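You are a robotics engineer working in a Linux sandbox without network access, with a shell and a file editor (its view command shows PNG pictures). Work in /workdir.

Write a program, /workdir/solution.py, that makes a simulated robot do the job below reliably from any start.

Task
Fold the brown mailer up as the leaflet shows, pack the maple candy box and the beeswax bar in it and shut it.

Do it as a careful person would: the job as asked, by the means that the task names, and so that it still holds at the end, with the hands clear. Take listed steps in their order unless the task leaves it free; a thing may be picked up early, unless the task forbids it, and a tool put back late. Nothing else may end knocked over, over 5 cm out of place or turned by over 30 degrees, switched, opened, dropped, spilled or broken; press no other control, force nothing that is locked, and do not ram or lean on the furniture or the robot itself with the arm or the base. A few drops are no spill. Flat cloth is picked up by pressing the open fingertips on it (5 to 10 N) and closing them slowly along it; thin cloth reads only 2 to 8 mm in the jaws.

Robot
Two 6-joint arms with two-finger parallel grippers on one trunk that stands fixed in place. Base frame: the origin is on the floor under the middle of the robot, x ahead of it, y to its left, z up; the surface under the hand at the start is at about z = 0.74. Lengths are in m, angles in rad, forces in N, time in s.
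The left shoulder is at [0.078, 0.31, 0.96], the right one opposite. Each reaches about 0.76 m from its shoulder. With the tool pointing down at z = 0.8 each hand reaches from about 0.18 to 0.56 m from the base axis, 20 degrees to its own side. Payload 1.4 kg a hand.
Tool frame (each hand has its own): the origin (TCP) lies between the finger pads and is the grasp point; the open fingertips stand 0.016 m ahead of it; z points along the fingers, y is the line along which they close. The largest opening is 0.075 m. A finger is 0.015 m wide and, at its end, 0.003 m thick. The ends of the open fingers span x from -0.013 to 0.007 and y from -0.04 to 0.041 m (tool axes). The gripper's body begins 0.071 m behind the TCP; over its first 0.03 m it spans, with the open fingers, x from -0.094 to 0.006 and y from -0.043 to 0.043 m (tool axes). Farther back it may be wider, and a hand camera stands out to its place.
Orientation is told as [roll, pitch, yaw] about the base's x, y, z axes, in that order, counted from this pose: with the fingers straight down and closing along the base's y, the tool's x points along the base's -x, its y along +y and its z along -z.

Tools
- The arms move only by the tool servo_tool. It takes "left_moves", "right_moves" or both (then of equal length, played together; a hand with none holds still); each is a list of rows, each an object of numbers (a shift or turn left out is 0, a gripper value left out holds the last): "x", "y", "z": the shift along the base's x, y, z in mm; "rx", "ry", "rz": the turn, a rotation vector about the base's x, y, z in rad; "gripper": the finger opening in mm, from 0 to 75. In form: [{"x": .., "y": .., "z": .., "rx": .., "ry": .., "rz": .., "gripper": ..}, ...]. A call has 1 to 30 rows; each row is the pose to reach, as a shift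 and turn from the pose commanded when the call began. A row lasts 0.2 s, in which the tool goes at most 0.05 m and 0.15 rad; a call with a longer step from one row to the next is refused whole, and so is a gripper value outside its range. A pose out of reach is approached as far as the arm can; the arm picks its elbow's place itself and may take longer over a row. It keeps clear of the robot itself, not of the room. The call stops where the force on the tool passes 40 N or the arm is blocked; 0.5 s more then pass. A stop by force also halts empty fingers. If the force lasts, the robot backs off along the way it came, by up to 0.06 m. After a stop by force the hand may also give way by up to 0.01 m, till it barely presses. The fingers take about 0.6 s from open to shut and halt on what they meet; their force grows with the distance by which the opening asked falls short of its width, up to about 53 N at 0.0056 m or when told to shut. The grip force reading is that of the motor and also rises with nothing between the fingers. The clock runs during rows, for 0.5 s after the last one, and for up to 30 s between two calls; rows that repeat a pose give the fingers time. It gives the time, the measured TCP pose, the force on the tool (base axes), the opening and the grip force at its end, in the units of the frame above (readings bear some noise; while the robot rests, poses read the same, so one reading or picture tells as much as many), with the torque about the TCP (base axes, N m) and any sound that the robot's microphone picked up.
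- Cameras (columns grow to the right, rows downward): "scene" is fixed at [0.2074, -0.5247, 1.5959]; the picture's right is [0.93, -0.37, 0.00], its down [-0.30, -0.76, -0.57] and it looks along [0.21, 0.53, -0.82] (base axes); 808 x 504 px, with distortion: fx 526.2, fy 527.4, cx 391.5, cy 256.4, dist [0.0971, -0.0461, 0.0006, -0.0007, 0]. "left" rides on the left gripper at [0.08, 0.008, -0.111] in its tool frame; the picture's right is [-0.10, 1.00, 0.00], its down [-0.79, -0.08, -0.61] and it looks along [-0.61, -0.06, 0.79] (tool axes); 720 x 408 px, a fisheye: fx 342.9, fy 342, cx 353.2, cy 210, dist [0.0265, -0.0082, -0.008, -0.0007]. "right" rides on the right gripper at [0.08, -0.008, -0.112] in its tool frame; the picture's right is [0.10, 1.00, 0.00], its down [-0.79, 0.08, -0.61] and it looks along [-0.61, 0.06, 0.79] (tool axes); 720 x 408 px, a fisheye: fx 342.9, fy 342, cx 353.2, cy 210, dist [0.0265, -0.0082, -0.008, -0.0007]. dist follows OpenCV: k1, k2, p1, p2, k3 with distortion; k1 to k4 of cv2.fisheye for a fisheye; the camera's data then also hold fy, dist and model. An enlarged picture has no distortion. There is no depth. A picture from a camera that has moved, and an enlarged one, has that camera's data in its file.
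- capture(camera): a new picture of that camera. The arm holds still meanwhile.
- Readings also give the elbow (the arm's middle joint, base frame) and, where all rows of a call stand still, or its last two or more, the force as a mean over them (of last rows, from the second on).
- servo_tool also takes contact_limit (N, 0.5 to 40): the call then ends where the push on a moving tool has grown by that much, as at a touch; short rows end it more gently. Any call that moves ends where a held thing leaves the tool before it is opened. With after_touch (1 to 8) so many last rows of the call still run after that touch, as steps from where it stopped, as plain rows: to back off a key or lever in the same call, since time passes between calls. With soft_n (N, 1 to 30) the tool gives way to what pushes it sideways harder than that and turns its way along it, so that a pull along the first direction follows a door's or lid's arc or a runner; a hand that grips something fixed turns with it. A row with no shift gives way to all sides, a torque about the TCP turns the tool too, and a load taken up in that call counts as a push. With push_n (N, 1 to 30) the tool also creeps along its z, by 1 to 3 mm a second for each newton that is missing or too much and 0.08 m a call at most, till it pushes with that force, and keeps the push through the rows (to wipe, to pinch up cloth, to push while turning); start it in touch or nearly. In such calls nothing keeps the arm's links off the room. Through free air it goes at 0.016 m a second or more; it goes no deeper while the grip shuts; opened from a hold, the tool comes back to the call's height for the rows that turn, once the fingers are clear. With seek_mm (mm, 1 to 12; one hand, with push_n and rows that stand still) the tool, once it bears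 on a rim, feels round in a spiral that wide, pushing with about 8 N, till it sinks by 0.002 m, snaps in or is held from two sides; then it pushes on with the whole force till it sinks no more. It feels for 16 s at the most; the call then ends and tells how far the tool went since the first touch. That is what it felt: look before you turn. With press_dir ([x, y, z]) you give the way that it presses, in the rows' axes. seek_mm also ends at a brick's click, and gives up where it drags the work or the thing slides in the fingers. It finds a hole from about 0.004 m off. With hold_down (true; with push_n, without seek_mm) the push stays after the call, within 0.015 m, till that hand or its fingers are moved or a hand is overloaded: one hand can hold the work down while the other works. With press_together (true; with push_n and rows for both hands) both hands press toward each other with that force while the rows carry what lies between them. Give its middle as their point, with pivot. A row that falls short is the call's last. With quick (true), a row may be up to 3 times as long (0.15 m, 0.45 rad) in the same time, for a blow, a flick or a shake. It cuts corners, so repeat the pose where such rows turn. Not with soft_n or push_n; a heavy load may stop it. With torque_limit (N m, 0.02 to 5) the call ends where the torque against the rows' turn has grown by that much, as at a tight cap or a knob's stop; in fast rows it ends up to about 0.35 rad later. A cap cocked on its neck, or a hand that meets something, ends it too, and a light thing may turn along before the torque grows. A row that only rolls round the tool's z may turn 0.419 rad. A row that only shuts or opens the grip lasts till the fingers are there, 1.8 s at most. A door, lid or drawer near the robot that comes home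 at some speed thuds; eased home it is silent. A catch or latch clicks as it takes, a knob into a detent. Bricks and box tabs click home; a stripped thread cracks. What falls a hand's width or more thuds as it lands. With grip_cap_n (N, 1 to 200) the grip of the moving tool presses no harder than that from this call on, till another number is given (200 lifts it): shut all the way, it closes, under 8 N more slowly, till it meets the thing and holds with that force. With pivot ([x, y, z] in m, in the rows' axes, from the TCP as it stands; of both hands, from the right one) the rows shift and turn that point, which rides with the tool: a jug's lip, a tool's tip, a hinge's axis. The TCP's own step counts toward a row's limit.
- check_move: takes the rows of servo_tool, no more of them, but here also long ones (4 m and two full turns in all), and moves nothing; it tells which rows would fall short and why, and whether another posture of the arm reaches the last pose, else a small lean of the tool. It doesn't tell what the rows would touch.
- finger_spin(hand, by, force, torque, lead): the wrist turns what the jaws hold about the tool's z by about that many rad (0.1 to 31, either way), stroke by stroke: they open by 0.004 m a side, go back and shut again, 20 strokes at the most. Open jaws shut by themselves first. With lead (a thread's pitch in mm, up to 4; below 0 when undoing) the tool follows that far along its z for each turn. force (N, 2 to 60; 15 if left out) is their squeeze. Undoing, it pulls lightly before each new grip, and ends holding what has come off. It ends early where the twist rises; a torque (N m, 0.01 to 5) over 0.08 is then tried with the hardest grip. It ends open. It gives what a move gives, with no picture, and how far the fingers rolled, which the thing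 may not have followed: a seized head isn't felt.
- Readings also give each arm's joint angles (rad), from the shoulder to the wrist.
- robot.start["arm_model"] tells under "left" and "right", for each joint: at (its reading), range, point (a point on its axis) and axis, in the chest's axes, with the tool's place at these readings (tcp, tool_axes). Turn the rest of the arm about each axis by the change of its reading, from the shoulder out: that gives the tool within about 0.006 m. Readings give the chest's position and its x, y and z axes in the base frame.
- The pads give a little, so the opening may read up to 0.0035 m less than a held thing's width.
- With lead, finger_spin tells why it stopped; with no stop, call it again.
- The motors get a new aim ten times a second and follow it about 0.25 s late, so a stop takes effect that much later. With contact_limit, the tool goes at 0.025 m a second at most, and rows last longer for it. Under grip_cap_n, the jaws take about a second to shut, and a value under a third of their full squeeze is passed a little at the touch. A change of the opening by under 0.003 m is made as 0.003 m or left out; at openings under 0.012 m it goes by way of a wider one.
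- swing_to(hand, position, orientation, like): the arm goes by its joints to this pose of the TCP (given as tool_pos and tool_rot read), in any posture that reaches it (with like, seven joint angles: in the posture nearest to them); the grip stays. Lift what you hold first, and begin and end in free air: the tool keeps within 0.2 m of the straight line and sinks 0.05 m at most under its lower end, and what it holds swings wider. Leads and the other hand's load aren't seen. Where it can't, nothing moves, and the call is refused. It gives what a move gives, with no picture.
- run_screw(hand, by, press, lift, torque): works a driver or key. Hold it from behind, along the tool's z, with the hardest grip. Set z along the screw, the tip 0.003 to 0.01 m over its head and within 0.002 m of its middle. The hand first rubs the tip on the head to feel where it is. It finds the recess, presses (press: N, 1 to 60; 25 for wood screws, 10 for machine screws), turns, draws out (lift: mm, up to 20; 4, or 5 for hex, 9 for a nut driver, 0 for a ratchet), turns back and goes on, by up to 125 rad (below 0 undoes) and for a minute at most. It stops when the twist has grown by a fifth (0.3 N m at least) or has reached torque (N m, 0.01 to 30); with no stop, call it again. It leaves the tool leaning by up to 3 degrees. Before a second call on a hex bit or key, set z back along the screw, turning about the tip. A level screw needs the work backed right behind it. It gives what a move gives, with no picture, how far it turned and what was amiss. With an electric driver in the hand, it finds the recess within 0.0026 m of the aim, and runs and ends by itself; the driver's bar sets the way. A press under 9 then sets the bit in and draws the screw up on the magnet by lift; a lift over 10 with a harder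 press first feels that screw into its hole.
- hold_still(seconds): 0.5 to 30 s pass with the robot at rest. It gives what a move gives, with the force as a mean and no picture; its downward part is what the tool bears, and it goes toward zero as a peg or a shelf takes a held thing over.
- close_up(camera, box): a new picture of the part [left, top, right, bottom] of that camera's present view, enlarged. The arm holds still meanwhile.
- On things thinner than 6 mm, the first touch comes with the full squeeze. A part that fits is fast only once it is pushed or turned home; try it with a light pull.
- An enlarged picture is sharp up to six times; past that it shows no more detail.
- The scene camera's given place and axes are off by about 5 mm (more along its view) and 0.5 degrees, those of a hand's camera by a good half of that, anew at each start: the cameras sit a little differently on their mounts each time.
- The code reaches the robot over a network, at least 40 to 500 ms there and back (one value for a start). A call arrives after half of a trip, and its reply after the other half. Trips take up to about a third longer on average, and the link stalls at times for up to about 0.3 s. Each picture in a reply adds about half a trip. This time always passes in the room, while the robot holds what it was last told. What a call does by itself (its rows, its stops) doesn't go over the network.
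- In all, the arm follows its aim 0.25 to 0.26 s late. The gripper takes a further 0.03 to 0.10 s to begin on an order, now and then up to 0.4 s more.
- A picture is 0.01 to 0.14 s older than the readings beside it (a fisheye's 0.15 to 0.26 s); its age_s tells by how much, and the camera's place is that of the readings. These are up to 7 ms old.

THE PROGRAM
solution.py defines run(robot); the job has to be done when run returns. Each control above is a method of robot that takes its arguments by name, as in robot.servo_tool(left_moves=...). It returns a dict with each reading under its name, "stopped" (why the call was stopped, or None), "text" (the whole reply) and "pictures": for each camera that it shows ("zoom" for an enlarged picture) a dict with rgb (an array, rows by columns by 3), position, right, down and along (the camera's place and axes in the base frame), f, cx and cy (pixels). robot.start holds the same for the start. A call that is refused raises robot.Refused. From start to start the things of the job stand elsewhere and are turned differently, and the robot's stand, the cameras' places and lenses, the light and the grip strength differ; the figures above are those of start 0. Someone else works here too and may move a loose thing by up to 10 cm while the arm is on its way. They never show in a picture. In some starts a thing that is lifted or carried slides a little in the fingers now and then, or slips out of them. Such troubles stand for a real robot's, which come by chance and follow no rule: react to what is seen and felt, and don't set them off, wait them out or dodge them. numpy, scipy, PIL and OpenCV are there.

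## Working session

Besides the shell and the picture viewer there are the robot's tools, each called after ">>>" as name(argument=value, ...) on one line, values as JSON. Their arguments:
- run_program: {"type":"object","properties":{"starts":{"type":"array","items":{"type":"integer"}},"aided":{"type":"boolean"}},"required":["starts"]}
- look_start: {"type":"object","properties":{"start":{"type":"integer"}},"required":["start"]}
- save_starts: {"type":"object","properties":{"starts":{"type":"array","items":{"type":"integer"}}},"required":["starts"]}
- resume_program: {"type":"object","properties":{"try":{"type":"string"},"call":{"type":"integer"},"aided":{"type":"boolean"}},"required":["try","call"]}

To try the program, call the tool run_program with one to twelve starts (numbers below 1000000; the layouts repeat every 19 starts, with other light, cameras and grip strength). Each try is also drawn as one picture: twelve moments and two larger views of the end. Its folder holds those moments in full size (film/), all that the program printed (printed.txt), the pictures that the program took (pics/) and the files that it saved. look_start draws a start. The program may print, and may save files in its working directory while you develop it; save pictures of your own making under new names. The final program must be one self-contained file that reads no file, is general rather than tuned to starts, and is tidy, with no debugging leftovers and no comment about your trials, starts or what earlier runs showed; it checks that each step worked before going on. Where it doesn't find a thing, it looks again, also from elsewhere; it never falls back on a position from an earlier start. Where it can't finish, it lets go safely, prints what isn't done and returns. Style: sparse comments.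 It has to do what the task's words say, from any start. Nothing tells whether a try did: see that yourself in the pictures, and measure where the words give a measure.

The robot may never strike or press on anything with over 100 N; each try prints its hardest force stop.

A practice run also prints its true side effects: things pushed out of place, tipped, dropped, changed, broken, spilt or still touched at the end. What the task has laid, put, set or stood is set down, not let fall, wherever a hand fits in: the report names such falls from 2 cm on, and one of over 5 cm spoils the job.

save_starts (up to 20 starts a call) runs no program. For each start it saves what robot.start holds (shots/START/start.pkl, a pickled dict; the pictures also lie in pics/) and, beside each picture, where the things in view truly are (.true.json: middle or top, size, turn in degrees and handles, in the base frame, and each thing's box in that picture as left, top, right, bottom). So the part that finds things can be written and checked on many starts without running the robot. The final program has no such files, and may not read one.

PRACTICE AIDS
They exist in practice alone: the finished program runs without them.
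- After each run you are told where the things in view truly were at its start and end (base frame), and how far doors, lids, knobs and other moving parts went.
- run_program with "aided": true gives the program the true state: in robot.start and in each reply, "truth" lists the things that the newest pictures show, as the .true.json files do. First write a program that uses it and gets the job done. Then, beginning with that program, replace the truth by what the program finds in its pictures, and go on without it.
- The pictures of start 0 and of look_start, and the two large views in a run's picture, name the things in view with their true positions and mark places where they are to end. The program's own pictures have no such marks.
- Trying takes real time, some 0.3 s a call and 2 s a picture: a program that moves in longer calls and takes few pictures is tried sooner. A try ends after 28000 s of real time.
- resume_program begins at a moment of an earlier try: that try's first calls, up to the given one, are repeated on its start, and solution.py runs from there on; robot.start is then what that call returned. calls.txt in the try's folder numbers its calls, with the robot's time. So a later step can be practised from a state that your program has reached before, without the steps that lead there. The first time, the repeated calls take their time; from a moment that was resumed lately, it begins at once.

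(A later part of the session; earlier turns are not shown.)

```bash
cd /workdir && cat dev/harness.py dev/base.py dev/x1.py
```

```text
# ---- dev harness
import pickle, time, base64, traceback
np.set_printoptions(precision=1, suppress=True, linewidth=220)
TN={'front':'front wall','back':'back wall','lid':'lid','tuck':'tuck flap'}
for _s,_n in ((1,'left'),(-1,'right')):
    for _k,_t in (('front ear','front ear'),('back ear','back ear'),('outer','outer wall'),('top','wall top'),('inner','inner wall'),('wing','lid wing')): TN[_k,_s]=_n+' '+_t
def short(k): return k if isinstance(k,str) else 'RL'[k[1]>0]+''.join(w[0] for w in k[0].split())
class Proxy:
    def __init__(s,robot,n0=0):
        s.r=robot; s.start=robot.start; s.Refused=robot.Refused; s.n=n0; s.T={}; s.seen={}; s.log=[]; s.note(robot.start); s.time=robot.start['time']
    def note(s,r):
        if 'truth' in r: s.seen={t['name']:t for t in r['truth']}; s.T.update(s.seen)
    def __getattr__(s,name):
        def f(**kw):
            r=getattr(s.r,name)(**kw); s.n+=1; s.note(r); s.time=r.get('time',s.time)
            if name in ('servo_tool','hold_still','swing_to'):
                extra=[l for l in r['text'].split('\n') if not l.startswith(('time','left_','right_','chest','left joints','right joints','stops so'))]
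                extra=[l for l in extra if 'held thing left' not in l]
                if extra: print('   !!',s.n,extra)
            s.log.append((s.n,name,{k:v for k,v in r.items() if k!='pictures'}))
            return r
        return f
def true_mailer(job):
    T=job.robot.T; m=T['brown mailer']; S=job.robot.seen
    M=Mailer(dict(x=m['centre'][0]*1000,y=m['centre'][1]*1000,yaw=m['yaw']+90) | {k:T['brown mailer '+n]['now'] for k,n in TN.items() if 'brown mailer '+n in T})
    seen=[k for k,n in TN.items() if 'brown mailer '+n in S]; un=list({PANELS[k][0] for k in seen}-set(seen)-{'base'})+([] if 'brown mailer' in S else ['x','y','yaw'])
    if un and seen:
        def res(z):
            F=M.changed(dict(zip(un,z))).frames(); r=[(z-[M[k] for k in un])*.02]
            for k in seen:
                R,t=F[k]; _,h,o,_=PANELS[k]; ax=R@[o[1],-o[0],0]; s=S['brown mailer '+TN[k]]
                r+=[np.cross(np.array(s['pivot'])*1000-R@h-t,ax),np.cross(s['axis'],ax)*60]
            return np.concatenate(r)
        M=M.changed(dict(zip(un,least_squares(res,[M[k]+.01 for k in un],diff_step=None,method='lm').x)))
        for k in un:
            if k in TN and 'brown mailer '+TN[k] in T: T['brown mailer '+TN[k]]['now']=M[k]
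    return M
def say(job,tag,arm=None,finger=0):
    T=job.robot.T; m=T.get('brown mailer'); s=f'{job.robot.n:3d} {job.robot.time:5.0f}s {tag:10s}'
    if arm:
        S=np.array([1,arm.side,1]); s+=f' {arm.name[0]} {job.m.local(arm.p+arm.R[:,1]*arm.side*finger*arm.gap/2)*S} e{(arm.p-arm.aim.p)@job.m.R*S} F{arm.force@job.m.R*S} g{arm.gap:.0f}'
    if m:
        t=true_mailer(job); s+=f" | {t['x']:.0f},{t['y']:.0f},{m['centre'][2]*1000-741:.0f},{t['yaw']:.0f}d,t{m['tilt']} "+' '.join(f"{short(k)}={t[k]:.0f}"+('' if 'brown mailer '+n in job.robot.seen else '?') for k,n in TN.items() if abs(t[k]-LASTSAID.get(k,0))>1.4 or ('MARK' in tag and abs(t[k])>1.5)); LASTSAID.update({k:t[k] for k in TN if abs(t[k]-LASTSAID.get(k,0))>1.4})
    print(s)
def zoom(job,half=190,z=50):
    if 'right' not in job.scene: job.scene['right']=np.cross(job.scene['down'],job.scene['along'])
    c=job.scene; d=(job.m.origin+[0,0,z])/1000-c['position']; z=d@c['along']
    x=d@c['right']/z*c['f']+c['cx']; y=d@c['down']/z*c['f']+c['cy']; w=half/1000/z*c['f']
    return job.robot.close_up(camera='scene',box=[int(max(0,x-w)),int(max(0,y-w*.62)),int(min(808,x+w)),int(min(504,y+w*.62))])
MARKS={}; LASTSAID={}
def plain(o):
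    if isinstance(o,(Aim,Mailer,Arm)): return ('@'+type(o).__name__,plain(o.__dict__))
    if isinstance(o,dict): return {k:plain(v) for k,v in o.items() if k not in ('rgb','robot','reply') and not (k in ('left','right') and isinstance(v,Arm))}
    if isinstance(o,list): return [plain(v) for v in o]
    return o
def unplain(o):
    if isinstance(o,tuple) and len(o)==2 and isinstance(o[0],str) and o[0][0]=='@':
        x=object.__new__(globals()[o[0][1:]]); x.__dict__.update(unplain(o[1])); return x
    if isinstance(o,dict): return {k:unplain(v) for k,v in o.items()}
    if isinstance(o,list): return [unplain(v) for v in o]
    return o
def mark(job,name):
    MARKS[name]=(job.robot.n,pickle.dumps((plain(job.__dict__),job.robot.T))); say(job,'MARK '+name)
def run(robot):
    t0=time.time()
    if RESUME:
        d,T=pickle.loads(base64.b64decode(RESUME[2])); job=object.__new__(Job); job.__dict__.update(unplain(d)); job.robot=Proxy(robot,RESUME[1]); job.robot.T={**T,**job.robot.T}; job.left,job.right=job.arms
    else:
        job=Job(Proxy(robot)); job.scene={k:v for k,v in robot.start['pictures']['scene'].items() if k!='rgb'}
    try:
        names=[f.__name__ for f in STEPS]
        for f in STEPS[names.index(RESUME[0])+1 if RESUME else 0:names.index(LAST)+1 if LAST else None]:
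            f(job); mark(job,f.__name__)
    except Exception:
        print(traceback.format_exc()[-700:]); say(job,'failed')
    pickle.dump((MARKS,job.robot.log),open('log.pkl','wb'))
    print('real',round(time.time()-t0)); print(' '*2500)
DRY=False


class Job(Workplace):
    def __init__(self, robot):
        super().__init__(robot)
        self.gauge=(0,0,0,0,0)
        v=View(robot.start['pictures']['scene']); self.m=fit(find_blank(v),[v],dict(x=30,y=30,yaw=10))[0]
    def look(self,expect=None): self.true_look()
    def true_look(self):
        t=true_mailer(self); x0,y0,dx,dy,da=self.gauge; p=Rz(da)@(t.origin-[x0,y0,0])+[x0+dx,y0+dy,0]
        self.m=t.changed(dict(x=p[0],y=p[1],yaw=t['yaw']+da))
    def where(self, arm, finger=0):
        return self.m.local(arm.p+arm.R[:,1]*arm.side*finger*arm.gap/2)*[1,arm.side,1]
    def press(self, arm, u, v, force=22, yaw=0, gap=70, out=40, high=50):
        aim=self.at(arm,u,v,6,out=out,spin=90,yaw=yaw,gap=gap)
        self.go(arm,aim.shifted(UP*high),aim.shifted(UP*12,pace=20),aim.shifted(-UP*1,pace=4),aim.shifted(-UP*1,force=-UP*force))
    def go(self, arm, *aims, step=None, **kw):
        for a in aims:
            a.pace=step or a.pace
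        super().go(arm,*aims,**kw)
    def move(self, paths, **kw):
        for arm,aims in paths.items():
            o=self.other(arm); oa=paths.get(o,[o.aim])
            r=min((arm.room(a),i) for i,a in enumerate(aims)); b=min((room_between(arm.balls(a),o.balls(oa[min(i,len(oa)-1)])),i) for i,a in enumerate(aims))
            if r[0]<30 or b[0]<20: print(f'   tight {arm.name} room {r[0]:.0f}@{r[1]} arms {b[0]:.0f}@{b[1]}',inverse(arm.side,aims[r[1]].p,aims[r[1]].R)[0].round(2).tolist())
            if r[0]<0: raise Trouble('no room')
        super().move(paths,**kw)
        for a in paths: self.robot.log.append((self.robot.n,'track',dict(side=a.side,force=a.aim.force,heading=a.heading,lag=a.torque/STIFFNESS,motors=a.motors,err=a.q-a.last_q,e=a.p-a.aim.p)))
    def lift(self, arm, by=40):
        self.go(arm,arm.aim.shifted(),arm.aim.shifted(UP*by))
def cal(j):
    t=true_mailer(j); j.calibrate(); j.gauge=(t['x'],t['y'],j.m['x']-t['x'],j.m['y']-t['y'],j.m['yaw']-t['yaw']); print('gauge',np.array(j.gauge))
def drag(j,x,y,yaw,spots=((0,140),(35,140),(80,115),(180,112))):
  for _ in range(4):
    m=j.m.changed(dict(x=x,y=y,yaw=yaw)); N=10
    if norm(m.origin-j.m.origin)<14 and abs(yaw-j.m['yaw'])<5: break
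    paths={}
    for a in j.arms:
        ms=[j.m.changed({k:j.m[k]+(m[k]-j.m[k])*t for k in ('x','y','yaw')}) for t in np.linspace(0,1,5)]
        opts=[[j.at(a,u,v,3,m=mm,out=out,spin=spin,yaw=-mm['yaw']*a.side) for mm in ms] for u,v in spots for out,spin in ((30,0),(30,45),(35,90))]
        P=max(opts,key=lambda P:min(45,a.room(P[0]),a.room(P[-1].shifted((P[-1].p-P[0].p)*.25))))
        d=P[-1].p-P[0].p; e=d/norm(d); slip=d*.25+e*4
        P=[p.shifted(slip*(t-.5),force=N*(.5*e-UP),pace=10) for p,t in zip(P,np.linspace(0,1,5))]
        paths[a]=[P[0].shifted(UP*60),P[0].shifted(UP*13,pace=25),P[0].shifted(pace=4),P[0].shifted(force=-N*UP)]+P[1:]+[P[-1].shifted(force=-N*UP),P[-1].shifted(),P[-1].shifted(UP*60)]
    j.move(paths); say(j,'dragged'); j.look(dict(x=x,y=y,yaw=yaw))
def place(j):
    drag(j,315,10,-17)
def edge_lift(j,arm,u,v,length,angle,N=7,t=10):
    kw=dict(out=t,gap=60,finger=1)
    j.go(arm,j.at(arm,u,v+14,25,**kw))
    j.go(arm,j.at(arm,u,v+10,0,force=(0,0,-1),**kw),j.at(arm,u,v-5,0,force=(0,0,-1),**kw),j.at(arm,u,v,0,force=(0,-N,-1),**kw),step=4); say(j,'touch',arm,1)
    E=lambda a,N,T=.5: j.at(arm,u,v-length*(1-cos(a)),length*sin(a),force=(0,-N*cos(a*.75)-T*sin(a),T*cos(a)-N*sin(a*.75)),**kw)
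    j.go(arm,*[E(angle*k/8,N) for k in range(1,9)],step=8,rest=5); say(j,'lift',arm,1)
    j.go(arm,E(angle*.5,N,0),E(angle*.5,0,0),j.at(arm,u,v+15,45,**kw)); say(j,'rel',arm,1)
def wing(j):
    R=j.right
    j.go(R,j.at(R,180,150,50,out=10,gap=60,finger=1))
    j.press(j.left,178,30,22,yaw=20); say(j,'hold',j.left)
    edge_lift(j,R,181,131,54,65)
    j.lift(j.left); j.look()
    j.press(j.left,-10,65,22,yaw=10); say(j,'hold',j.left); j.look()
def lid_up(j):
    R=j.right
    j.lift(j.left,15); j.press(j.left,-25,25,25,yaw=25,high=15,gap=56); say(j,'hold',j.left); j.look()
    kw=dict(gap=50,finger=1,near=-20)
    j.go(R,j.at(R,178,145,25,out=30,**kw),j.at(R,178,140,7,out=35,pace=10,**kw),j.at(R,178,110,12,out=38,pace=10,**kw)); say(j,'in',R,1)
    def W(w,gap=0,l=None,d=30,F=0,a=None,k=1,rest=0):
        l=np.interp(w,[0,70,100,165],[0,70,90,90]) if l is None else l; a=np.interp(w,[0,30,70,100,130],[52,45,15,-8,-15]) if a is None else a
        m=j.m.changed({'back':w,'lid':l-w,('wing',-1):a}); Rm,t=m.frames()['wing',-1]; p=j.m.local(Rm@[178,-77-d,1.4]+t)
        T=k*np.radians(290*min(w/2,w-rest)+260*max(0,min(w-l-rest*.4,max(17,(w-l)/2))))/63
        f=(-T*sin(w),0,T*cos(w)) if w<90 else (-(T+F*cos(w))/sin(w),0,-F) if T+F*cos(w)>0 else (0,0,T/cos(w))
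        return j.at(R,p[0],-p[1],p[2],out=90-a,near=-20,roll=l,gap=gap,force=f)
    j.go(R,W(0,14),W(0),rest=3); say(j,'pinch',R); j.robot.capture(camera='right')
    w0=0
    for w in (40,70,100,120):
        j.go(R,*[W(x) for x in range(w0+10,w+1,10)],step=12); say(j,f'w {w}',R); w0=w
    j.go(R,W(120,F=10)); say(j,'down',R)
    j.go(j.left,j.left.aim.shifted(),j.at(j.left,-30,200,60,out=40,spin=90,yaw=10)); say(j,'free',R)
    j.go(R,W(130,F=12),W(140,F=14),W(148,F=14),step=8,rest=2); say(j,'w 148',R)
    real=lambda:180-np.degrees(np.arcsin((j.where(R)[2]-62)/63))
    for F in (17,20,23,26,26):
        if real()>147: break
        j.go(R,W(152,F=F,k=F/14),rest=2); say(j,f'F {F} {real():.0f}',R)
    j.go(R,W(150,F=14)); j.wait(8); say(j,f'held {real():.0f}',R)
    j.go(R,*[W(x,F=6,rest=85) for x in (140,130,120)],W(110,l=80,k=0),W(95,l=65,k=0),step=12); say(j,'up',R)
    j.go(R,W(95,40,l=65,k=0),W(95,40,l=65,d=90,k=0)); say(j,'rel',R); zoom(j)
def place2(j):
    j.go(j.right,j.at(j.right,60,200,150,out=30)); j.lift(j.left); j.look()
    drag(j,385,0,0,((0,140),))
```

```bash
cd /workdir && cat dev/y2.py dev/y3.py dev/mk.py dev/p.sh dev/dry.py dev/mont.py dev/k1.py
```

```text
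def front(j):
    R,L=j.right,j.left; j.look(); w0,l0=j.m['back'],j.m['lid']
    def W(b,gap=0,d=30,**kw):
        m=j.m.changed({'back':w0+5+min(b*.5,10),'lid':l0-b*.4,('wing',-1):35})
        return j.at(R,178,77+d,1.4,out=90,near=-20,gap=gap,m=m,panel=('wing',-1),**kw).turned(j.m.world([-54,0,1.4]),turn(-j.m.R[:,1]*np.radians(b)))
    O=lambda d: j.at(R,178,77+d,1.4,out=55,near=-20,gap=60,panel=('wing',-1))
    j.go(R,O(90))
    j.press(L,-78,30,15,out=48,gap=20,yaw=22); say(j,'hold',L); j.look()
    j.go(R,O(30),W(0),rest=3); say(j,'pinch',R)
    j.go(R,*[W(b,pace=15) for b in range(10,56,5)],rest=15); say(j,'up',R)
    j.go(R,*[W(b,pace=15) for b in (45,35,25)]); say(j,'half',R)
    j.go(L,L.aim.shifted(),L.aim.shifted(j.m.R@[0,50,60])); say(j,'off',L)
    j.go(R,*[W(b,pace=15) for b in (15,5,0)],O(30),O(90)); say(j,'down',R)
def front2(j):
    R,L=j.right,j.left; j.look({'front':33}); w0=j.m['front']; assert w0>10
    kw=dict(near=0,out=35,spin=90,gap=0); v=45
    def E(a,r=50,F=0,k=1,rest=w0,**o):
        T=F or k*np.radians(290*min(a/2,max(0,a-rest)))/r; N=.15*T
        return j.at(R,-54-r*cos(a)-4*sin(a),v,1.4+r*sin(a)-2*cos(a),force=(N*cos(a)+T*sin(a),0,T*cos(a)-N*sin(a)),pace=8,m=j.m.changed({'front':a}),roll=np.interp(a,[30,90,140],[3,15,0]),**kw|o)
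    j.go(R,j.at(R,-125,v+40,110,**kw))
    j.press(L,20,60,26,out=35,gap=10,yaw=10,high=80); say(j,'hold',L); j.look()
    j.go(R,j.at(R,-125,v,50,**kw),j.at(R,-117,v,14,roll=0,**kw)); say(j,'low',R)
    for a0,a1 in ((20,60),(70,100),(110,130)):
        j.go(R,*[E(a) for a in range(a0,a1+1,10)]); say(j,f'w {a1}',R)
    for F,a in ((9,140),(12,144),(15,147),(18,150),(21,150),(24,150)):
        j.go(R,E(a,F=F),rest=2); say(j,f'F {F}',R); j.look()
        if j.m['front']>147: break
    j.wait(8); say(j,'held',R)
    j.go(R,*[E(a,rest=88) for a in range(140,60,-10)],E(70,100,k=0)); say(j,'rel',R)
    j.go(R,j.at(R,-20,170,120,out=30,spin=70)); j.robot.capture(camera='right')

def ears(j,A):
    H=j.other(A); s=A.side
    j.go(A,A.aim.shifted(),A.aim.shifted(UP*max(0,100-j.where(A)[2])),j.at(A,0,170,110,out=30,spin=90)); j.look()
    j.press(H,0,150,24,out=35,gap=70,high=90); say(j,'hold',H); j.look()
    for wall,d in (('back',1),('front',-1)):
        ear=wall+' ear',s; e0=j.m[ear]
        def E(e,r=38,rest=e0,k=1,pace=9):
            T=k*np.radians(50*max(0,min(max(13,e/2),e-rest)))/r; m=j.m.changed({ear:e}); Rm,t=m.frames()[ear]
            kw=dict(out=56,yaw=np.interp(e,[0,40,145],[-10,5,36])) if d>0 else dict(out=45,spin=np.interp(e,[50,120],[108,65]))
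            off=np.interp(e,[0,90,145],[8,5,7]) if d>0 else 5
            return j.at(A,*j.m.local(Rm@[d*(54+(27 if d>0 else 16)),s*(85+r),1.4-off]+t)*[1,s,1],force=(-d*T*cos(e),-T*sin(e),0),pace=pace,m=j.m.changed({ear:max(e,e0)}),**kw)
        a=E(e0-18,k=0,pace=20); out=E(e0-12,65,k=0,pace=20)
        j.go(A,out.shifted(UP*70),out,a); say(j,'by '+wall,A)
        for a0,a1 in ((5,45),(55,95),(105,145)):
            j.go(A,*[E(e) for e in range(a0,a1+1,10)]); say(j,f'e {a1}',A)
        j.wait(6); say(j,'held',A); j.robot.capture(camera=A.name)
        b=E(70,k=0)
        j.go(A,*[E(e,rest=88) for e in range(135,60,-10)],b.shifted(j.m.R@[0,40*s,30])); say(j,'rel',A); j.look({ear:88})
def place3(j):
    j.lift(j.left,110); j.move({a:[j.at(a,0,170,110,out=20,spin=45)] for a in j.arms}); j.look(); drag(j,380,0,0,((0,150),))
def earsR(j): ears(j,j.right)
def earsL(j): ears(j,j.left)
STEPS=[cal,place,wing,lid_up,place2,front,front2,place3,earsR,earsL]
def right_back(j,A):
    H=j.other(A); j.lift(H,20); j.look(); j.press(H,-8,147,24,out=45,gap=60,high=20)
    j.look(); w0,l0=j.m['back'],j.m['lid']; wing='wing',A.side
    def W(w,l,gap=0,d=25,a=None,out=90,pace=15):
        a=np.interp(w+l,[45,95],[30,-5]) if a is None else a
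        return j.at(A,178,77+d,1.4,out=out,near=-22,gap=gap,m=j.m.changed({'back':w,'lid':l,wing:a}),panel=wing,pace=pace)
    a0=j.m[wing]; o=90-np.interp(w0+l0,[45,95],[30,-5])+a0
    j.go(A,W(w0,l0,60,72,a0,o,35),W(w0,l0,60,25,a0,o),W(w0,l0),rest=3); say(j,'pinch',A)
    for l in (15,25,35,45):
        j.go(A,*[W(w0+(91-w0)*t,l0+(l-l0)*t) for t in np.linspace(.2,1,5)]); j.wait(3); say(j,f'lid {l}',A)
        j.go(A,W(91,l/2),W(90,2),W(90,2,70),rest=10); say(j,'rel',A); j.look({'back':88,'lid':5})
        w0,l0=j.m['back'],j.m['lid']
        if w0>84.5 or l0>3: break
        j.go(A,W(w0,l0,30),W(w0,l0),rest=3)
    j.go(A,W(w0,l0,70),W(w0,l0,70,72)); say(j,'off',A)
def backL(j): right_back(j,j.left)
def roll(j,A):
    H=j.other(A); s=A.side; u=-8
    j.move({a:[a.aim.shifted(),a.aim.shifted(UP*max(0,110-j.where(a)[2]))] for a in j.arms})
    j.move({A:[j.at(A,u,240,70,out=52,yaw=20)],H:[j.at(H,-60,160,110,out=35,spin=90,gap=50)]}); j.look(); w0=j.m['front']
    for a in j.arms: j.settle(a)
    def G(w,gap=0,h=33,F=0,pace=12):
        return j.at(H,-54-h*cos(w),45,1.4+h*sin(w),out=35,spin=90,roll=90-w,gap=gap,force=(0,0,-F),pace=pace)
    j.go(H,G(w0,50,85,pace=25),G(w0,50),G(w0),rest=3); say(j,'pinch',H)
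    if j.m['back']<84.5:
        j.go(H,G(88,F=8))
        def B(w,v=70,pace=6): return j.at(A,54+45*cos(w)+8,v,42,out=60,yaw=-5 if v<100 else 3,pace=pace)
        j.go(A,B(60,150,35),B(60,70,25),B(90),rest=10); say(j,'back',A)
        j.go(A,B(70),B(60,150,35),j.at(A,u,240,70,out=52,yaw=20)); say(j,'rel',A); j.look({'back':88})
    j.go(H,G(88),G(88,F=1.5).turned(j.m.world([0,88*H.side,0]),turn(j.m.R[:,0]*np.radians(7)*s)),rest=2); say(j,'lifted',H)
    j.go(A,j.at(A,u,240,25,out=52,yaw=20,pace=15),j.at(A,u,235,11,out=52,yaw=20,pace=6),j.at(A,u,198,11,out=52,yaw=15,pace=12)); say(j,'under',A)
    def S(o,f,gap=None,out=None,zo=None,r=38,near=30,pace=10,N=0,force=(0,0,0)):
        t=np.interp(f,[0,24,102,155,180],[0,12,92,92,76]); m=j.m.changed({('outer',s):o,('top',s):t,('inner',s):f-t}); F=m.frames()
        P=lambda name,v:j.m.local(F[name,s][0]@[u,s*v,0]+F[name,s][1])*[1,s,1]
        p=P('inner',158.2+r)
        if zo is not None:
            d=P('outer',88.3+zo)-p; gap,out=norm(d),np.degrees(np.arctan2(-d[2],d[1]))
        return j.at(A,*p,out=out,near=near,gap=gap,finger=-1,m=m,pace=pace,force=np.array(force)+N*np.array([0,-sin(o+f),cos(o+f)]))
    j.move({A:[S(15,10,0,55,near=10)],H:[G(88)]}); j.go(H,G(88,F=18),rest=2); say(j,'set',H); j.look({'front':88})
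    j.go(A,*[S(o,11,g,50,N=1.2,near=n) for o,g,n in ((30,10,15),(45,40,18),(60,72,22),(75,72,26),(90,72,30))]); say(j,'up',A,-1)
    j.go(A,*[S(90,f,72,45,N=2.8) for f in (25,40,55,70)]); say(j,'70',A,-1)
    j.go(A,S(90,85,72,40,N=2.8,force=(0,-.5,0)),S(90,102,68,35,r=42,N=2.8,force=(0,-1,0))); say(j,'102',A,-1)
    a=j.at(A,u,85,14,near=30,gap=5)
    j.go(A,S(90,118,zo=24,r=46,force=(0,-1,-2.5),pace=6),S(90,135,zo=20,r=50,force=(0,-1,-2),pace=6),S(90,152,zo=15,r=52,force=(0,-1,-1),pace=5),
         *[S(90,f,zo=13,r=51,force=(0,-1,0)) for f in range(156,179,3)],a,rest=4); say(j,'squeezed',A,-1)
    j.go(A,a.shifted(gap=26),rest=3); say(j,'eased',A,-1); j.look({('outer',s):90,('top',s):76,('inner',s):104})
    P=lambda z,F=0,pace=8,gap=0: j.at(A,u,83,z,near=30,gap=gap,force=(0,0,-F),pace=pace)
    j.go(A,P(82,gap=26,pace=20),P(82),rest=3); j.look(); say(j,'free',A)
    j.go(A,P(72),P(68,4),P(68,16),rest=3); say(j,'pressed',A)
    j.move({A:[P(68),P(90,pace=25)],H:[G(88),G(88,40),G(88,40,90,pace=25)]})
    j.move({a:[j.at(a,-60,170,120,out=35,spin=70,gap=50)] for a in j.arms}); say(j,'off',A)
def rollL(j): roll(j,j.left)
def rollR(j): roll(j,j.right)
STEPS+=[backL,rollL,rollR]
# usage: mk.py expfile [last-step|-] [run mark]
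import sys,glob,pickle,base64,os
a=sys.argv[1:]; src=''.join(open(f).read() for f in sorted(glob.glob('src/*.py')))
res=None
if len(a)>2:
    d=glob.glob(f'runs/{a[2]}*')[0]; M,_=pickle.load(open(glob.glob(d+'/**/log.pkl',recursive=True)[0],'rb')); n,s=M[a[3]]; res=(a[3],n,base64.b64encode(s).decode()); print('resume',os.path.basename(d),n)
src+=open('dev/harness.py').read()+''.join(open(f).read() for f in a[0].split(','))+f"\nRESUME={res!r}\nLAST={(a[1] if len(a)>1 and a[1]!='-' else None)!r}\n"
compile(src,'solution.py','exec'); open('solution.py','w').write(src)
#!/bin/bash
d=runs/$(ls runs | tail -${1:-1} | head -1); echo $d; date +%T; grep -v '^ *$' $d/printed.txt
# dry run of solution.py (dev build): kinematic room, arm-arm room and card room
import sys
exec(open('/workdir/solution.py').read())
_p=open('/workdir/dev/plan.py').read().replace("exec(open('/workdir/src/a_core.py').read())",''); _g=dict(globals()); exec(_p,_g)
ACC={}; IMS=[]; DRAW=sys.argv[1:]
_at=Workplace.at
def at(self,*a,**k):
    x=_at(self,*a,**k); x.m=k.get('m'); return x
Workplace.at=at
def move(self,paths,**kw):
    for i in range(max(map(len,paths.values()))):
        goals={a:p[min(i,len(p)-1)] for a,p in paths.items()}
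        n=int(max(a.aim.steps_to(g,25,.2) for a,g in goals.items()))+1
        for t in np.arange(1,n+1)/n:
            cur={a:a.aim.toward(goals[a],t) if a in goals else a.aim for a in self.arms}
            for a,g in goals.items():
                c=cur[a]; q,mg=inverse(a.side,c.p,c.R); B=_g['dense'](a.side,q,c.gap,0,20); m=getattr(g,'m',None) or self.m; self.shown=m
                d={'room':a.room(c)-30,'sing':(min(q[4],np.pi-q[4])-.35)*100,'arms':room_between(a.balls(c),self.other(a).balls(cur[self.other(a)]))-25,'table':(B[:,2]-B[:,3]).min()-740}
                d|={short(k):v for k,v in _g['card_clear'](m,B[:-34]).items()}|{'body/'+short(k):v-5 for k,v in _g['card_clear'](m,a.balls(c)[40:]).items()}
                for k,v in d.items():
                    k=a.name[0]+':'+k
                    if v<ACC.get(k,(1e9,))[0]: ACC[k]=(v,i)
        for a,g in goals.items(): a.aim=g; a.p,a.R,a.gap=g.p,g.R,g.gap
Job.move=move; Job.wait=lambda s,t:None
def look(self,expect={}): self.m=self.m.changed(expect)
Job.look=look
def say(j,tag,arm=None,finger=0):
    bad=[f'{k} {v:.0f}@{i}' for k,(v,i) in sorted(ACC.items(),key=lambda kv:kv[1]) if v<1]
    if bad: print(f'{tag:10s}',', '.join(bad[:6]),inverse(arm.side,arm.aim.p,arm.aim.R)[0].round(2).tolist() if arm and any('room' in b or 'sing' in b for b in bad) else '')
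    ACC.clear()
    if tag in DRAW: IMS.extend(_g['view'](getattr(j,'shown',j.m),[a.balls(a.aim) for a in j.arms],az,el,(400,330),.7) for az,el in ((180,10),(270,5),(180,89)))
zoom=lambda *a,**k:None
class Stub:
    n=0; time=0; T={}
    def __getattr__(s,k): return lambda **kw:{}
d,T=pickle.loads(base64.b64decode(RESUME[2])); job=object.__new__(Job); job.__dict__.update(unplain(d)); job.robot=Stub(); job.robot.T=job.robot.seen=T; job.left,job.right=job.arms
job.true_look(); DRY=True
names=[f.__name__ for f in STEPS]
for f in STEPS[names.index(RESUME[0])+1:names.index(LAST)+1 if LAST else None]:
    print('--',f.__name__); f(job); say(job,'end')
if IMS: _g['sheet'](IMS)
import sys,glob,os
from PIL import Image, ImageDraw
# usage: mont.py ncols width run pattern...
nc=int(sys.argv[1]); w=int(sys.argv[2]); runs=sorted(glob.glob('runs/*'))
a=sys.argv[3]; d=runs[int(a)] if a.startswith('-') else [r for r in runs if os.path.basename(r).startswith(a)][0] if a!='.' else '.'
fs=[]
n0=int(os.environ.get('N',0))
for p in sys.argv[4:]: fs+=sorted(f for f in glob.glob(f'{d}/pics/{p}.png')+(glob.glob(f'{d}/{p}.png')+glob.glob(f'{d}/{p}.jpg') if p!='*' else []) if '/000_' not in f or p.startswith('000'))
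fs=fs[-n0:]
ims=[Image.open(f).convert('RGB') for f in fs]
ims=[i.resize((w,i.height*w//i.width),Image.LANCZOS) for i in ims]
h=max(i.height for i in ims)
W=Image.new('RGB',(w*min(nc,len(ims)),h*((len(ims)+nc-1)//nc)))
for k,i in enumerate(ims):
    ImageDraw.Draw(i).text((2,2),os.path.basename(fs[k])[:-4],fill=(255,255,0),stroke_width=1,stroke_fill=(0,0,0)); W.paste(i,((k%nc)*w,(k//nc)*h))
W.save('dev/a.png'); print(d,W.size)
exec(open('/workdir/dev/plan.py').read())
def ppose(s,m,panel,u,v,near,spin,gap=0):
    ax,o=m.frames()[panel]; R=ax@Rx(-90*s)@Ry(-near)@Rz(-spin*s)@DOWN
    q,mg=inverse(s,o+ax@[u,v*s,1.4],R); B=arm_balls(s,q,gap); D=dense(s,q,gap,0,20)
    c=card_clear(m,D,(panel,)); k=min(c,key=c.get)
    return {'mg':mg*200-25,'sing':(min(q[4],np.pi-q[4])-.3)*200,'plate':plate_clear(B)-30,'table':(B[:,2]-B[:,3]).min()-755,str(k):c[k]*3+10},q,(B[:,0]+B[:,3]).max()
def path(poses):
    r=[ppose(*p) for p in poses]; w=min((v,k,i) for i,(d,q,x) in enumerate(r) for k,v in d.items())
    jump=max(np.abs(a[1]-b[1]).max() for a,b in zip(r,r[1:]))
    return round(w[0]),w[1],w[2],round(jump,2),round(max(x for _,_,x in r))
BOX={'front':87,'back':87}|{(k,s):90 for s in(1,-1) for k in('front ear','back ear','outer','top','inner')}
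if __name__=='__main__':
  for x,y in ((380,0),(330,0),(430,0)):
    M=Mailer(dict(x=x,y=y,yaw=0)|BOX); print('mailer',x,y)
    res=[]
    for near in range(-90,1,15):
      for spin in (0,180):
        for l0,l1 in ((-35,30),):
            res.append((path([(1,M.changed({'lid':l}),'tuck',255,45,near,spin) for l in np.linspace(l0,l1,6)]),near,spin))
    print(' lid',sorted(res)[::-1][:4])
    res=[]
    for near in range(-90,1,15):
      for spin in (0,180):
        for l0,l1 in ((5,5),(5,-20),(5,30)):
            res.append((path([(1,M.changed({'lid':l0+(l1-l0)*t,'tuck':115*t}),'tuck',255,45,near,spin) for t in np.linspace(0,1,9)]),near,spin,l1))
    print(' tuck',sorted(res)[::-1][:5])
    res=[]
    for w in (1,-1):
     for psi in (20,30,40,50,60,75):
      for spin in (0,180):
        for l in (5,-20):
            res.append((path([(1,M.changed({'lid':l,('wing',w):a}),('wing',w),180,w*112,-90+w*psi,spin) for a in np.linspace(0,150,11)]),w,psi,spin,l))
    print(' wing',sorted(res)[::-1][:7])
```

View /workdir/start0/pics/000_scene.png

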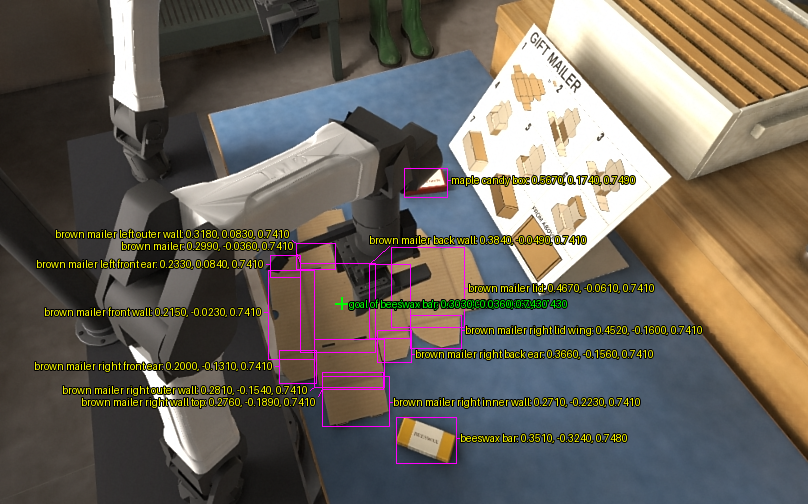

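```bash
cd /workdir && ls runs | tail -5; grep -v '^ *$' runs/066_start4/printed.txt | grep -v tight | cut -c1-200; echo; grep -v '^ *$' runs/068_start4/printed.txt | grep -v tight | cut -c1-200
```

```text
064_start4
065_start4
066_start4
067_start4
068_start4
150   384s pinch      r [-63.9  46.3  32.9] e[-1.   1.3 -0.3] F[ 0.1 -0.5  0.7] g2 | 383,1,1,-3d,t0 front=74 back=80 lid=16 Lfe=86 Lbe=80? Rfe=85 Rbe=79 Rw=-12
152   391s back       l [63.  69.6 42. ] e[ 1.  -0.4  0. ] F[ 1.7  0.1 -0.9] g0 | 384,1,0,-3d,t0 front=88 back=88
153   394s rel        l [ -9.  239.5  73.1] e[-1.  -0.5  3.1] F[1.7 0.5 0.1] g0 | 384,1,1,-3d,t0 
154   395s lifted     r [-56.4  56.6  38.4] e[-1.2  7.1 -1. ] F[ 0.2 -0.9 -1.2] g2 | 382,-7,9,-4d,t6 Lo=20? Ro=6
155   398s under      l [ -8.3 196.8   9.6] e[-0.3 -1.2 -1.4] F[-2.1  0.4  0.7] g0 | 382,-6,9,-3d,t6 Lo=0
157   401s set        r [-56.1  45.6  33.9] e[-0.9  0.6 -0.5] F[-0.8  1.7 19.1] g2 | 382,0,1,-3d,t0 back=86 Lo=15 Lt=8 Li=7 Ro=1
158   405s up         l [-10.9  80.  108.7] e[-2.6 -1.8 -0.5] F[ 1.2  1.7 -0.6] g72 | 382,0,1,-3d,t0 back=83 Lfe=90 Lbe=90 Lo=90
159   407s 70         l [-10.6  44.   81.4] e[-2.5 -3.2 -1.3] F[-0.2  1.1  2.6] g72 | 382,0,0,-3d,t0 Lt=61 Li=13
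160   408s 102        l [-10.9  38.1  56.1] e[-3.1 -1.8 -1. ] F[-2.   0.8  2.5] g69 | 382,0,0,-3d,t0 Lt=87 Li=18
161   411s 152        l [-9.  55.6 19.2] e[-0.9 -0.3  0.2] F[-1.5  2.3  2.4] g34 | 383,0,0,-3d,t0 Lt=90 Li=63
163   415s 178        l [-8.1 78.3 15.9] e[-0.1 -0.1  0.9] F[-0.4 -0.  -0.6] g11 | 383,0,1,-4d,t0 Lt=70 Li=108
164   417s squeezed   l [-8.2 80.6 15.1] e[-0.1 -0.   1.1] F[-1.   1.8  1.5] g9 | 383,0,1,-4d,t0 Lt=73
165   419s eased      l [-9.  73.1 14.4] e[-0.8  0.9  0.4] F[-1.3  2.2  0.7] g26 | 383,0,0,-4d,t0 Li=106
166   422s free       l [-8.  80.3 84. ] e[-0.  -2.7  2. ] F[ 0.7 -0.  -1.7] g0 | 383,0,1,-4d,t0 
   !! 167 ['heard: click, click']
167   424s pressed    l [-10.4  78.7  67.1] e[-2.4 -4.3 -0.9] F[-2.6  0.6 22.2] g0 | 383,0,0,-4d,t0 back=87 lid=13 Lt=94 Li=86
169   430s off        l [-54.8 170.6 120.4] e[5.2 0.6 0.4] F[-1.  -0.6 -0.3] g50 | 386,2,0,-6d,t0 
169   430s MARK rollL | 386,2,0,-6d,t0 front=88? back=87? lid=12? Lfe=90 Lbe=90 Lo=90 Lt=93 Li=86 Rfe=85 Rbe=79 Rw=-12
172   439s pinch      l [-56.4  43.   34.9] e[-1.2 -2.   0.5] F[0.1 1.1 1. ] g2 | 386,2,1,-6d,t0 
173   440s lifted     l [-57.   51.5  39. ] e[-1.9  2.  -0.4] F[ 1.6 -0.   0.8] g2 | 384,6,9,-6d,t6 Ro=20?
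174   443s under      r [-11.3 199.7   6.7] e[-3.3  1.7 -4.3] F[-1.  -0.3  1.2] g0 | 384,6,10,-6d,t6 Ro=0
176   446s set        l [-57.2  42.4  34.6] e[-2.  -2.6  0.2] F[-0.8  0.7 18. ] g2 | 384,1,1,-6d,t0 Ro=14 Rt=7 Ri=7
177   450s up         r [-12.7  86.8 101.7] e[-5.1  4.9 -7.2] F[0.4 3.4 1.7] g72 | 383,1,1,-6d,t0 lid=9? Rfe=90 Rbe=90 Ro=90 Rt=5 Ri=3
178   452s 70         r [ 7.4 77.3 70.5] e[ 12.6  31.2 -10.4] F[-3.  15.7 10.5] g72 | 391,13,0,-2d,t0 Rfe=93 Rbe=92 Rt=10 Ri=-3
179   453s 102        r [22.9 59.1 71.1] e[29.6 18.2 13.7] F[-5.2 18.4 16.9] g67 | 401,29,0,2d,t0 Rfe=102 Rbe=102 Ri=-5
180   456s 152        r [-3.5 71.1 16.4] e[ 4.  15.3 -2.2] F[0.1 6.6 3.6] g34 | 406,40,1,3d,t0 Rfe=90 Rbe=90 Rt=6 Ri=2
181   459s 178        r [-9.  74.6 14.1] e[-1.  -3.8 -1.1] F[-0.1 -0.1 -1.1] g11 | 406,39,1,2d,t0 Ro=89 Rt=4
182   460s squeezed   r [-8.9 87.  11.9] e[-0.9  4.5 -2.1] F[-0.8  2.   0.6] g5 | 406,39,1,2d,t0 
183   462s eased      r [-9.4 77.7 11.8] e[-1.6  5.7 -2.2] F[-1.2  1.8  1.6] g26 | 406,39,1,2d,t0 Ro=90
184   465s free       r [-19.4 108.8  65.6] e[-17.3  27.6 -16.4] F[-1.   3.4 -1.5] g0 | 403,37,1,0d,t0 Ri=4
185   467s pressed    r [-16.9 109.4  58.2] e[-8.9 26.4 -9.8] F[ 1.4  5.5 22.3] g0 | 403,37,1,0d,t0 Rt=6
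187   473s off        r [-58.  172.4 115.7] e[ 2.   2.4 -4.3] F[-2.8 -1.   0.1] g50 | 426,120,0,-12d,t0 lid=11 Rfe=85? Rbe=85? Ro=50? Rt=1 Ri=1
187   473s MARK rollR | 426,120,0,-12d,t0 front=88 back=88? lid=11 Lfe=90 Lbe=90 Lo=90 Lt=93 Li=86 Rfe=85? Rbe=85? Ro=50? Rw=-12
real 200

132   320s pinch      l [127.9  97.1 101.5] e[-0.6 -1.6  0.5] F[ 3.9  0.2 -1.4] g2 | 383,1,2,-2d,t1 front=75 back=61 lid=-26 Lfe=86? Lbe=81 Lw=28 Rfe=85 Rbe=79 Rw=9
134   327s lid 15     l [ 36.9 100.6 122.9] e[-1.3 -1.3 -0.7] F[ 2.1 -0.6 -0.8] g2 | 383,1,1,-2d,t0 back=93? lid=13 Lw=-5
135   331s rel        l [ 52.7 100.7 124.8] e[-0.4 -1.2 -0.6] F[-1.5 -0.2  0.6] g70 | 383,1,1,-2d,t0 back=85? lid=2 Lw=1
136   333s off        l [ 64.2 148.7 125.8] e[ 1.9 -0.3  0.7] F[-2.1 -0.9  0.9] g70 | 383,1,1,-2d,t0 
136   333s MARK backL | 383,1,1,-2d,t0 front=74? back=85? lid=2? Lfe=86 Lbe=80 Rfe=85 Rbe=79 Rw=9
141   346s pinch      r [-64.7  45.8  31.1] e[-1.8  0.8 -2.1] F[ 0.1 -0.3  0.5] g2 | 380,2,1,-2d,t0 
142   348s lifted     r [-54.5  54.9  36.2] e[ 0.6  5.4 -3.2] F[ 1.8 -1.4 -0.6] g2 | 384,-6,9,-2d,t5 front=88 back=82 Ro=5
143   350s under      l [ -7.5 198.2   8.2] e[ 0.5  0.2 -2.8] F[-0.5 -0.2  1. ] g0 | 383,-6,9,-2d,t5 
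145   354s set        r [-55.5  45.4  32. ] e[-0.4  0.4 -2.3] F[ 0.7  1.6 18.2] g2 | 383,0,1,-3d,t0 Lo=15 Lt=8 Li=7 Ro=1
146   357s up         l [-12.2  80.  109. ] e[-4.  -1.9 -0.1] F[ 1.5  1.2 -0.6] g72 | 383,0,1,-3d,t0 back=80 Lfe=90 Lbe=90 Lo=90
147   359s 70         l [-11.7  44.6  81.5] e[-3.7 -2.7 -1.2] F[-0.5  0.6  3.1] g72 | 383,0,0,-3d,t0 Lt=60 Li=14
148   361s 102        l [-10.4  39.   55. ] e[-2.6 -0.9 -1.9] F[-1.3  0.6  2.9] g68 | 383,0,0,-3d,t0 Lt=64 Li=46
149   366s squeezed   l [-9.2 80.5 14.8] e[-1.2 -0.2  0.8] F[-2.5  1.7  2.6] g9 | 383,0,0,-3d,t0 Lt=68 Li=112
150   367s eased      l [-8.  69.1 14.8] e[ 0.1 -3.1  0.8] F[-1.1  0.8  1. ] g26 | 383,0,0,-3d,t0 Lt=62 Li=106
151   370s free       l [-5.8 80.8 85.7] e[ 2.2 -2.2  3.7] F[ 0.4  0.2 -1.2] g0 | 383,0,1,-3d,t0 Lfe=86 Lbe=81 Lo=52 Lt=38 Li=64
152   373s pressed    l [-9.  73.2 69.9] e[-1.  -9.8  1.9] F[-0.3 -0.9 19.5] g0 | 383,0,0,-3d,t0 Lbe=94 Lo=56 Li=77
154   378s off        l [-53.8 170.6 117.6] e[ 6.2  0.6 -2.4] F[-1.3 -1.2 -1.6] g50 | 383,0,0,-3d,t0 front=85? Lbe=81 Lo=51 Li=60
154   378s MARK rollL | 383,0,0,-3d,t0 front=85? back=80? Lfe=86 Lbe=81 Lo=51 Lt=37 Li=60 Rfe=85 Rbe=79 Rw=9
159   389s pinch      l [-57.7  44.1  34.3] e[-1.1 -0.9  0. ] F[ 0.1 -0.1  0.9] g2 | 381,-1,1,-4d,t0 lid=1? Lo=40
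161   395s back       r [64.  71.2 41.5] e[ 2.   1.2 -0.5] F[ 2.5  0.5 -1.4] g0 | 382,-1,1,-4d,t0 front=88 back=85
162   397s rel        r [ -6.4 238.4  73.5] e[ 1.6 -1.6  3.5] F[ 1.3  0.4 -0.3] g0 | 382,-1,1,-4d,t0 
163   399s lifted     l [-55.6  53.7  38.5] e[-0.4  4.2 -0.8] F[2.3 0.3 1. ] g2 | 381,5,9,-4d,t6 Ro=20?
164   402s under      r [ -8.1 197.9  11.2] e[-0.1 -0.1  0.2] F[-1.3  0.3  1.1] g0 | 381,5,9,-4d,t6 Ro=0
166   405s set        l [-55.7  44.5  34.2] e[-0.5 -0.5 -0.2] F[-0.9  2.1 20.3] g2 | 382,1,1,-4d,t0 Lt=37 Ro=15 Rt=8 Ri=7
167   408s up         r [-11.3  80.7 108.8] e[-3.1 -1.2 -0.3] F[0.  2.6 1.9] g72 | 382,1,1,-4d,t0 back=80? Rfe=90 Rbe=90 Ro=90
168   410s 70         r [-10.6  45.   81.5] e[-2.7 -2.3 -1.1] F[-2.2  1.8  3.5] g72 | 382,1,1,-4d,t0 Rt=58 Ri=15
169   412s 102        r [-9.2 39.2 55.5] e[-1.2 -0.8 -1.5] F[-0.5  2.2  2.7] g68 | 382,1,1,-4d,t0 Rt=63 Ri=46
170   417s squeezed   r [-8.3 80.1 15. ] e[-0.3 -0.6  1. ] F[-1.1  1.9  0.9] g9 | 382,1,0,-4d,t0 Rt=68 Ri=112
171   419s eased      r [-6.9 70.2 16.2] e[ 1.3 -1.9  2.2] F[-1.   0.5  0.6] g26 | 382,1,1,-4d,t0 Rt=62 Ri=107
172   422s free       r [-3.1 81.  83.6] e[ 4.9 -2.   1.6] F[ 0.1  0.4 -2.1] g0 | 382,1,1,-4d,t0 Rfe=85 Rbe=80 Ro=53 Rt=38 Ri=64
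173   424s pressed    r [-7.2 76.4 69.7] e[ 0.8 -6.6  1.7] F[-0.5 -0.1 18.4] g0 | 382,1,0,-4d,t0 Rbe=90 Rt=42 Ri=75
175   430s off        r [-55.7 170.1 119.9] e[ 4.3  0.1 -0.1] F[-2.   0.5 -0.5] g50 | 382,1,0,-4d,t0 front=85? Li=59 Rbe=79 Ro=51 Rt=37 Ri=61
175   430s MARK rollR | 382,1,0,-4d,t0 front=85? back=81? Lfe=85 Lbe=81 Lo=40 Lt=36 Li=59 Rfe=85 Rbe=79 Ro=51 Rt=37 Ri=61 Rw=9
real 184
```

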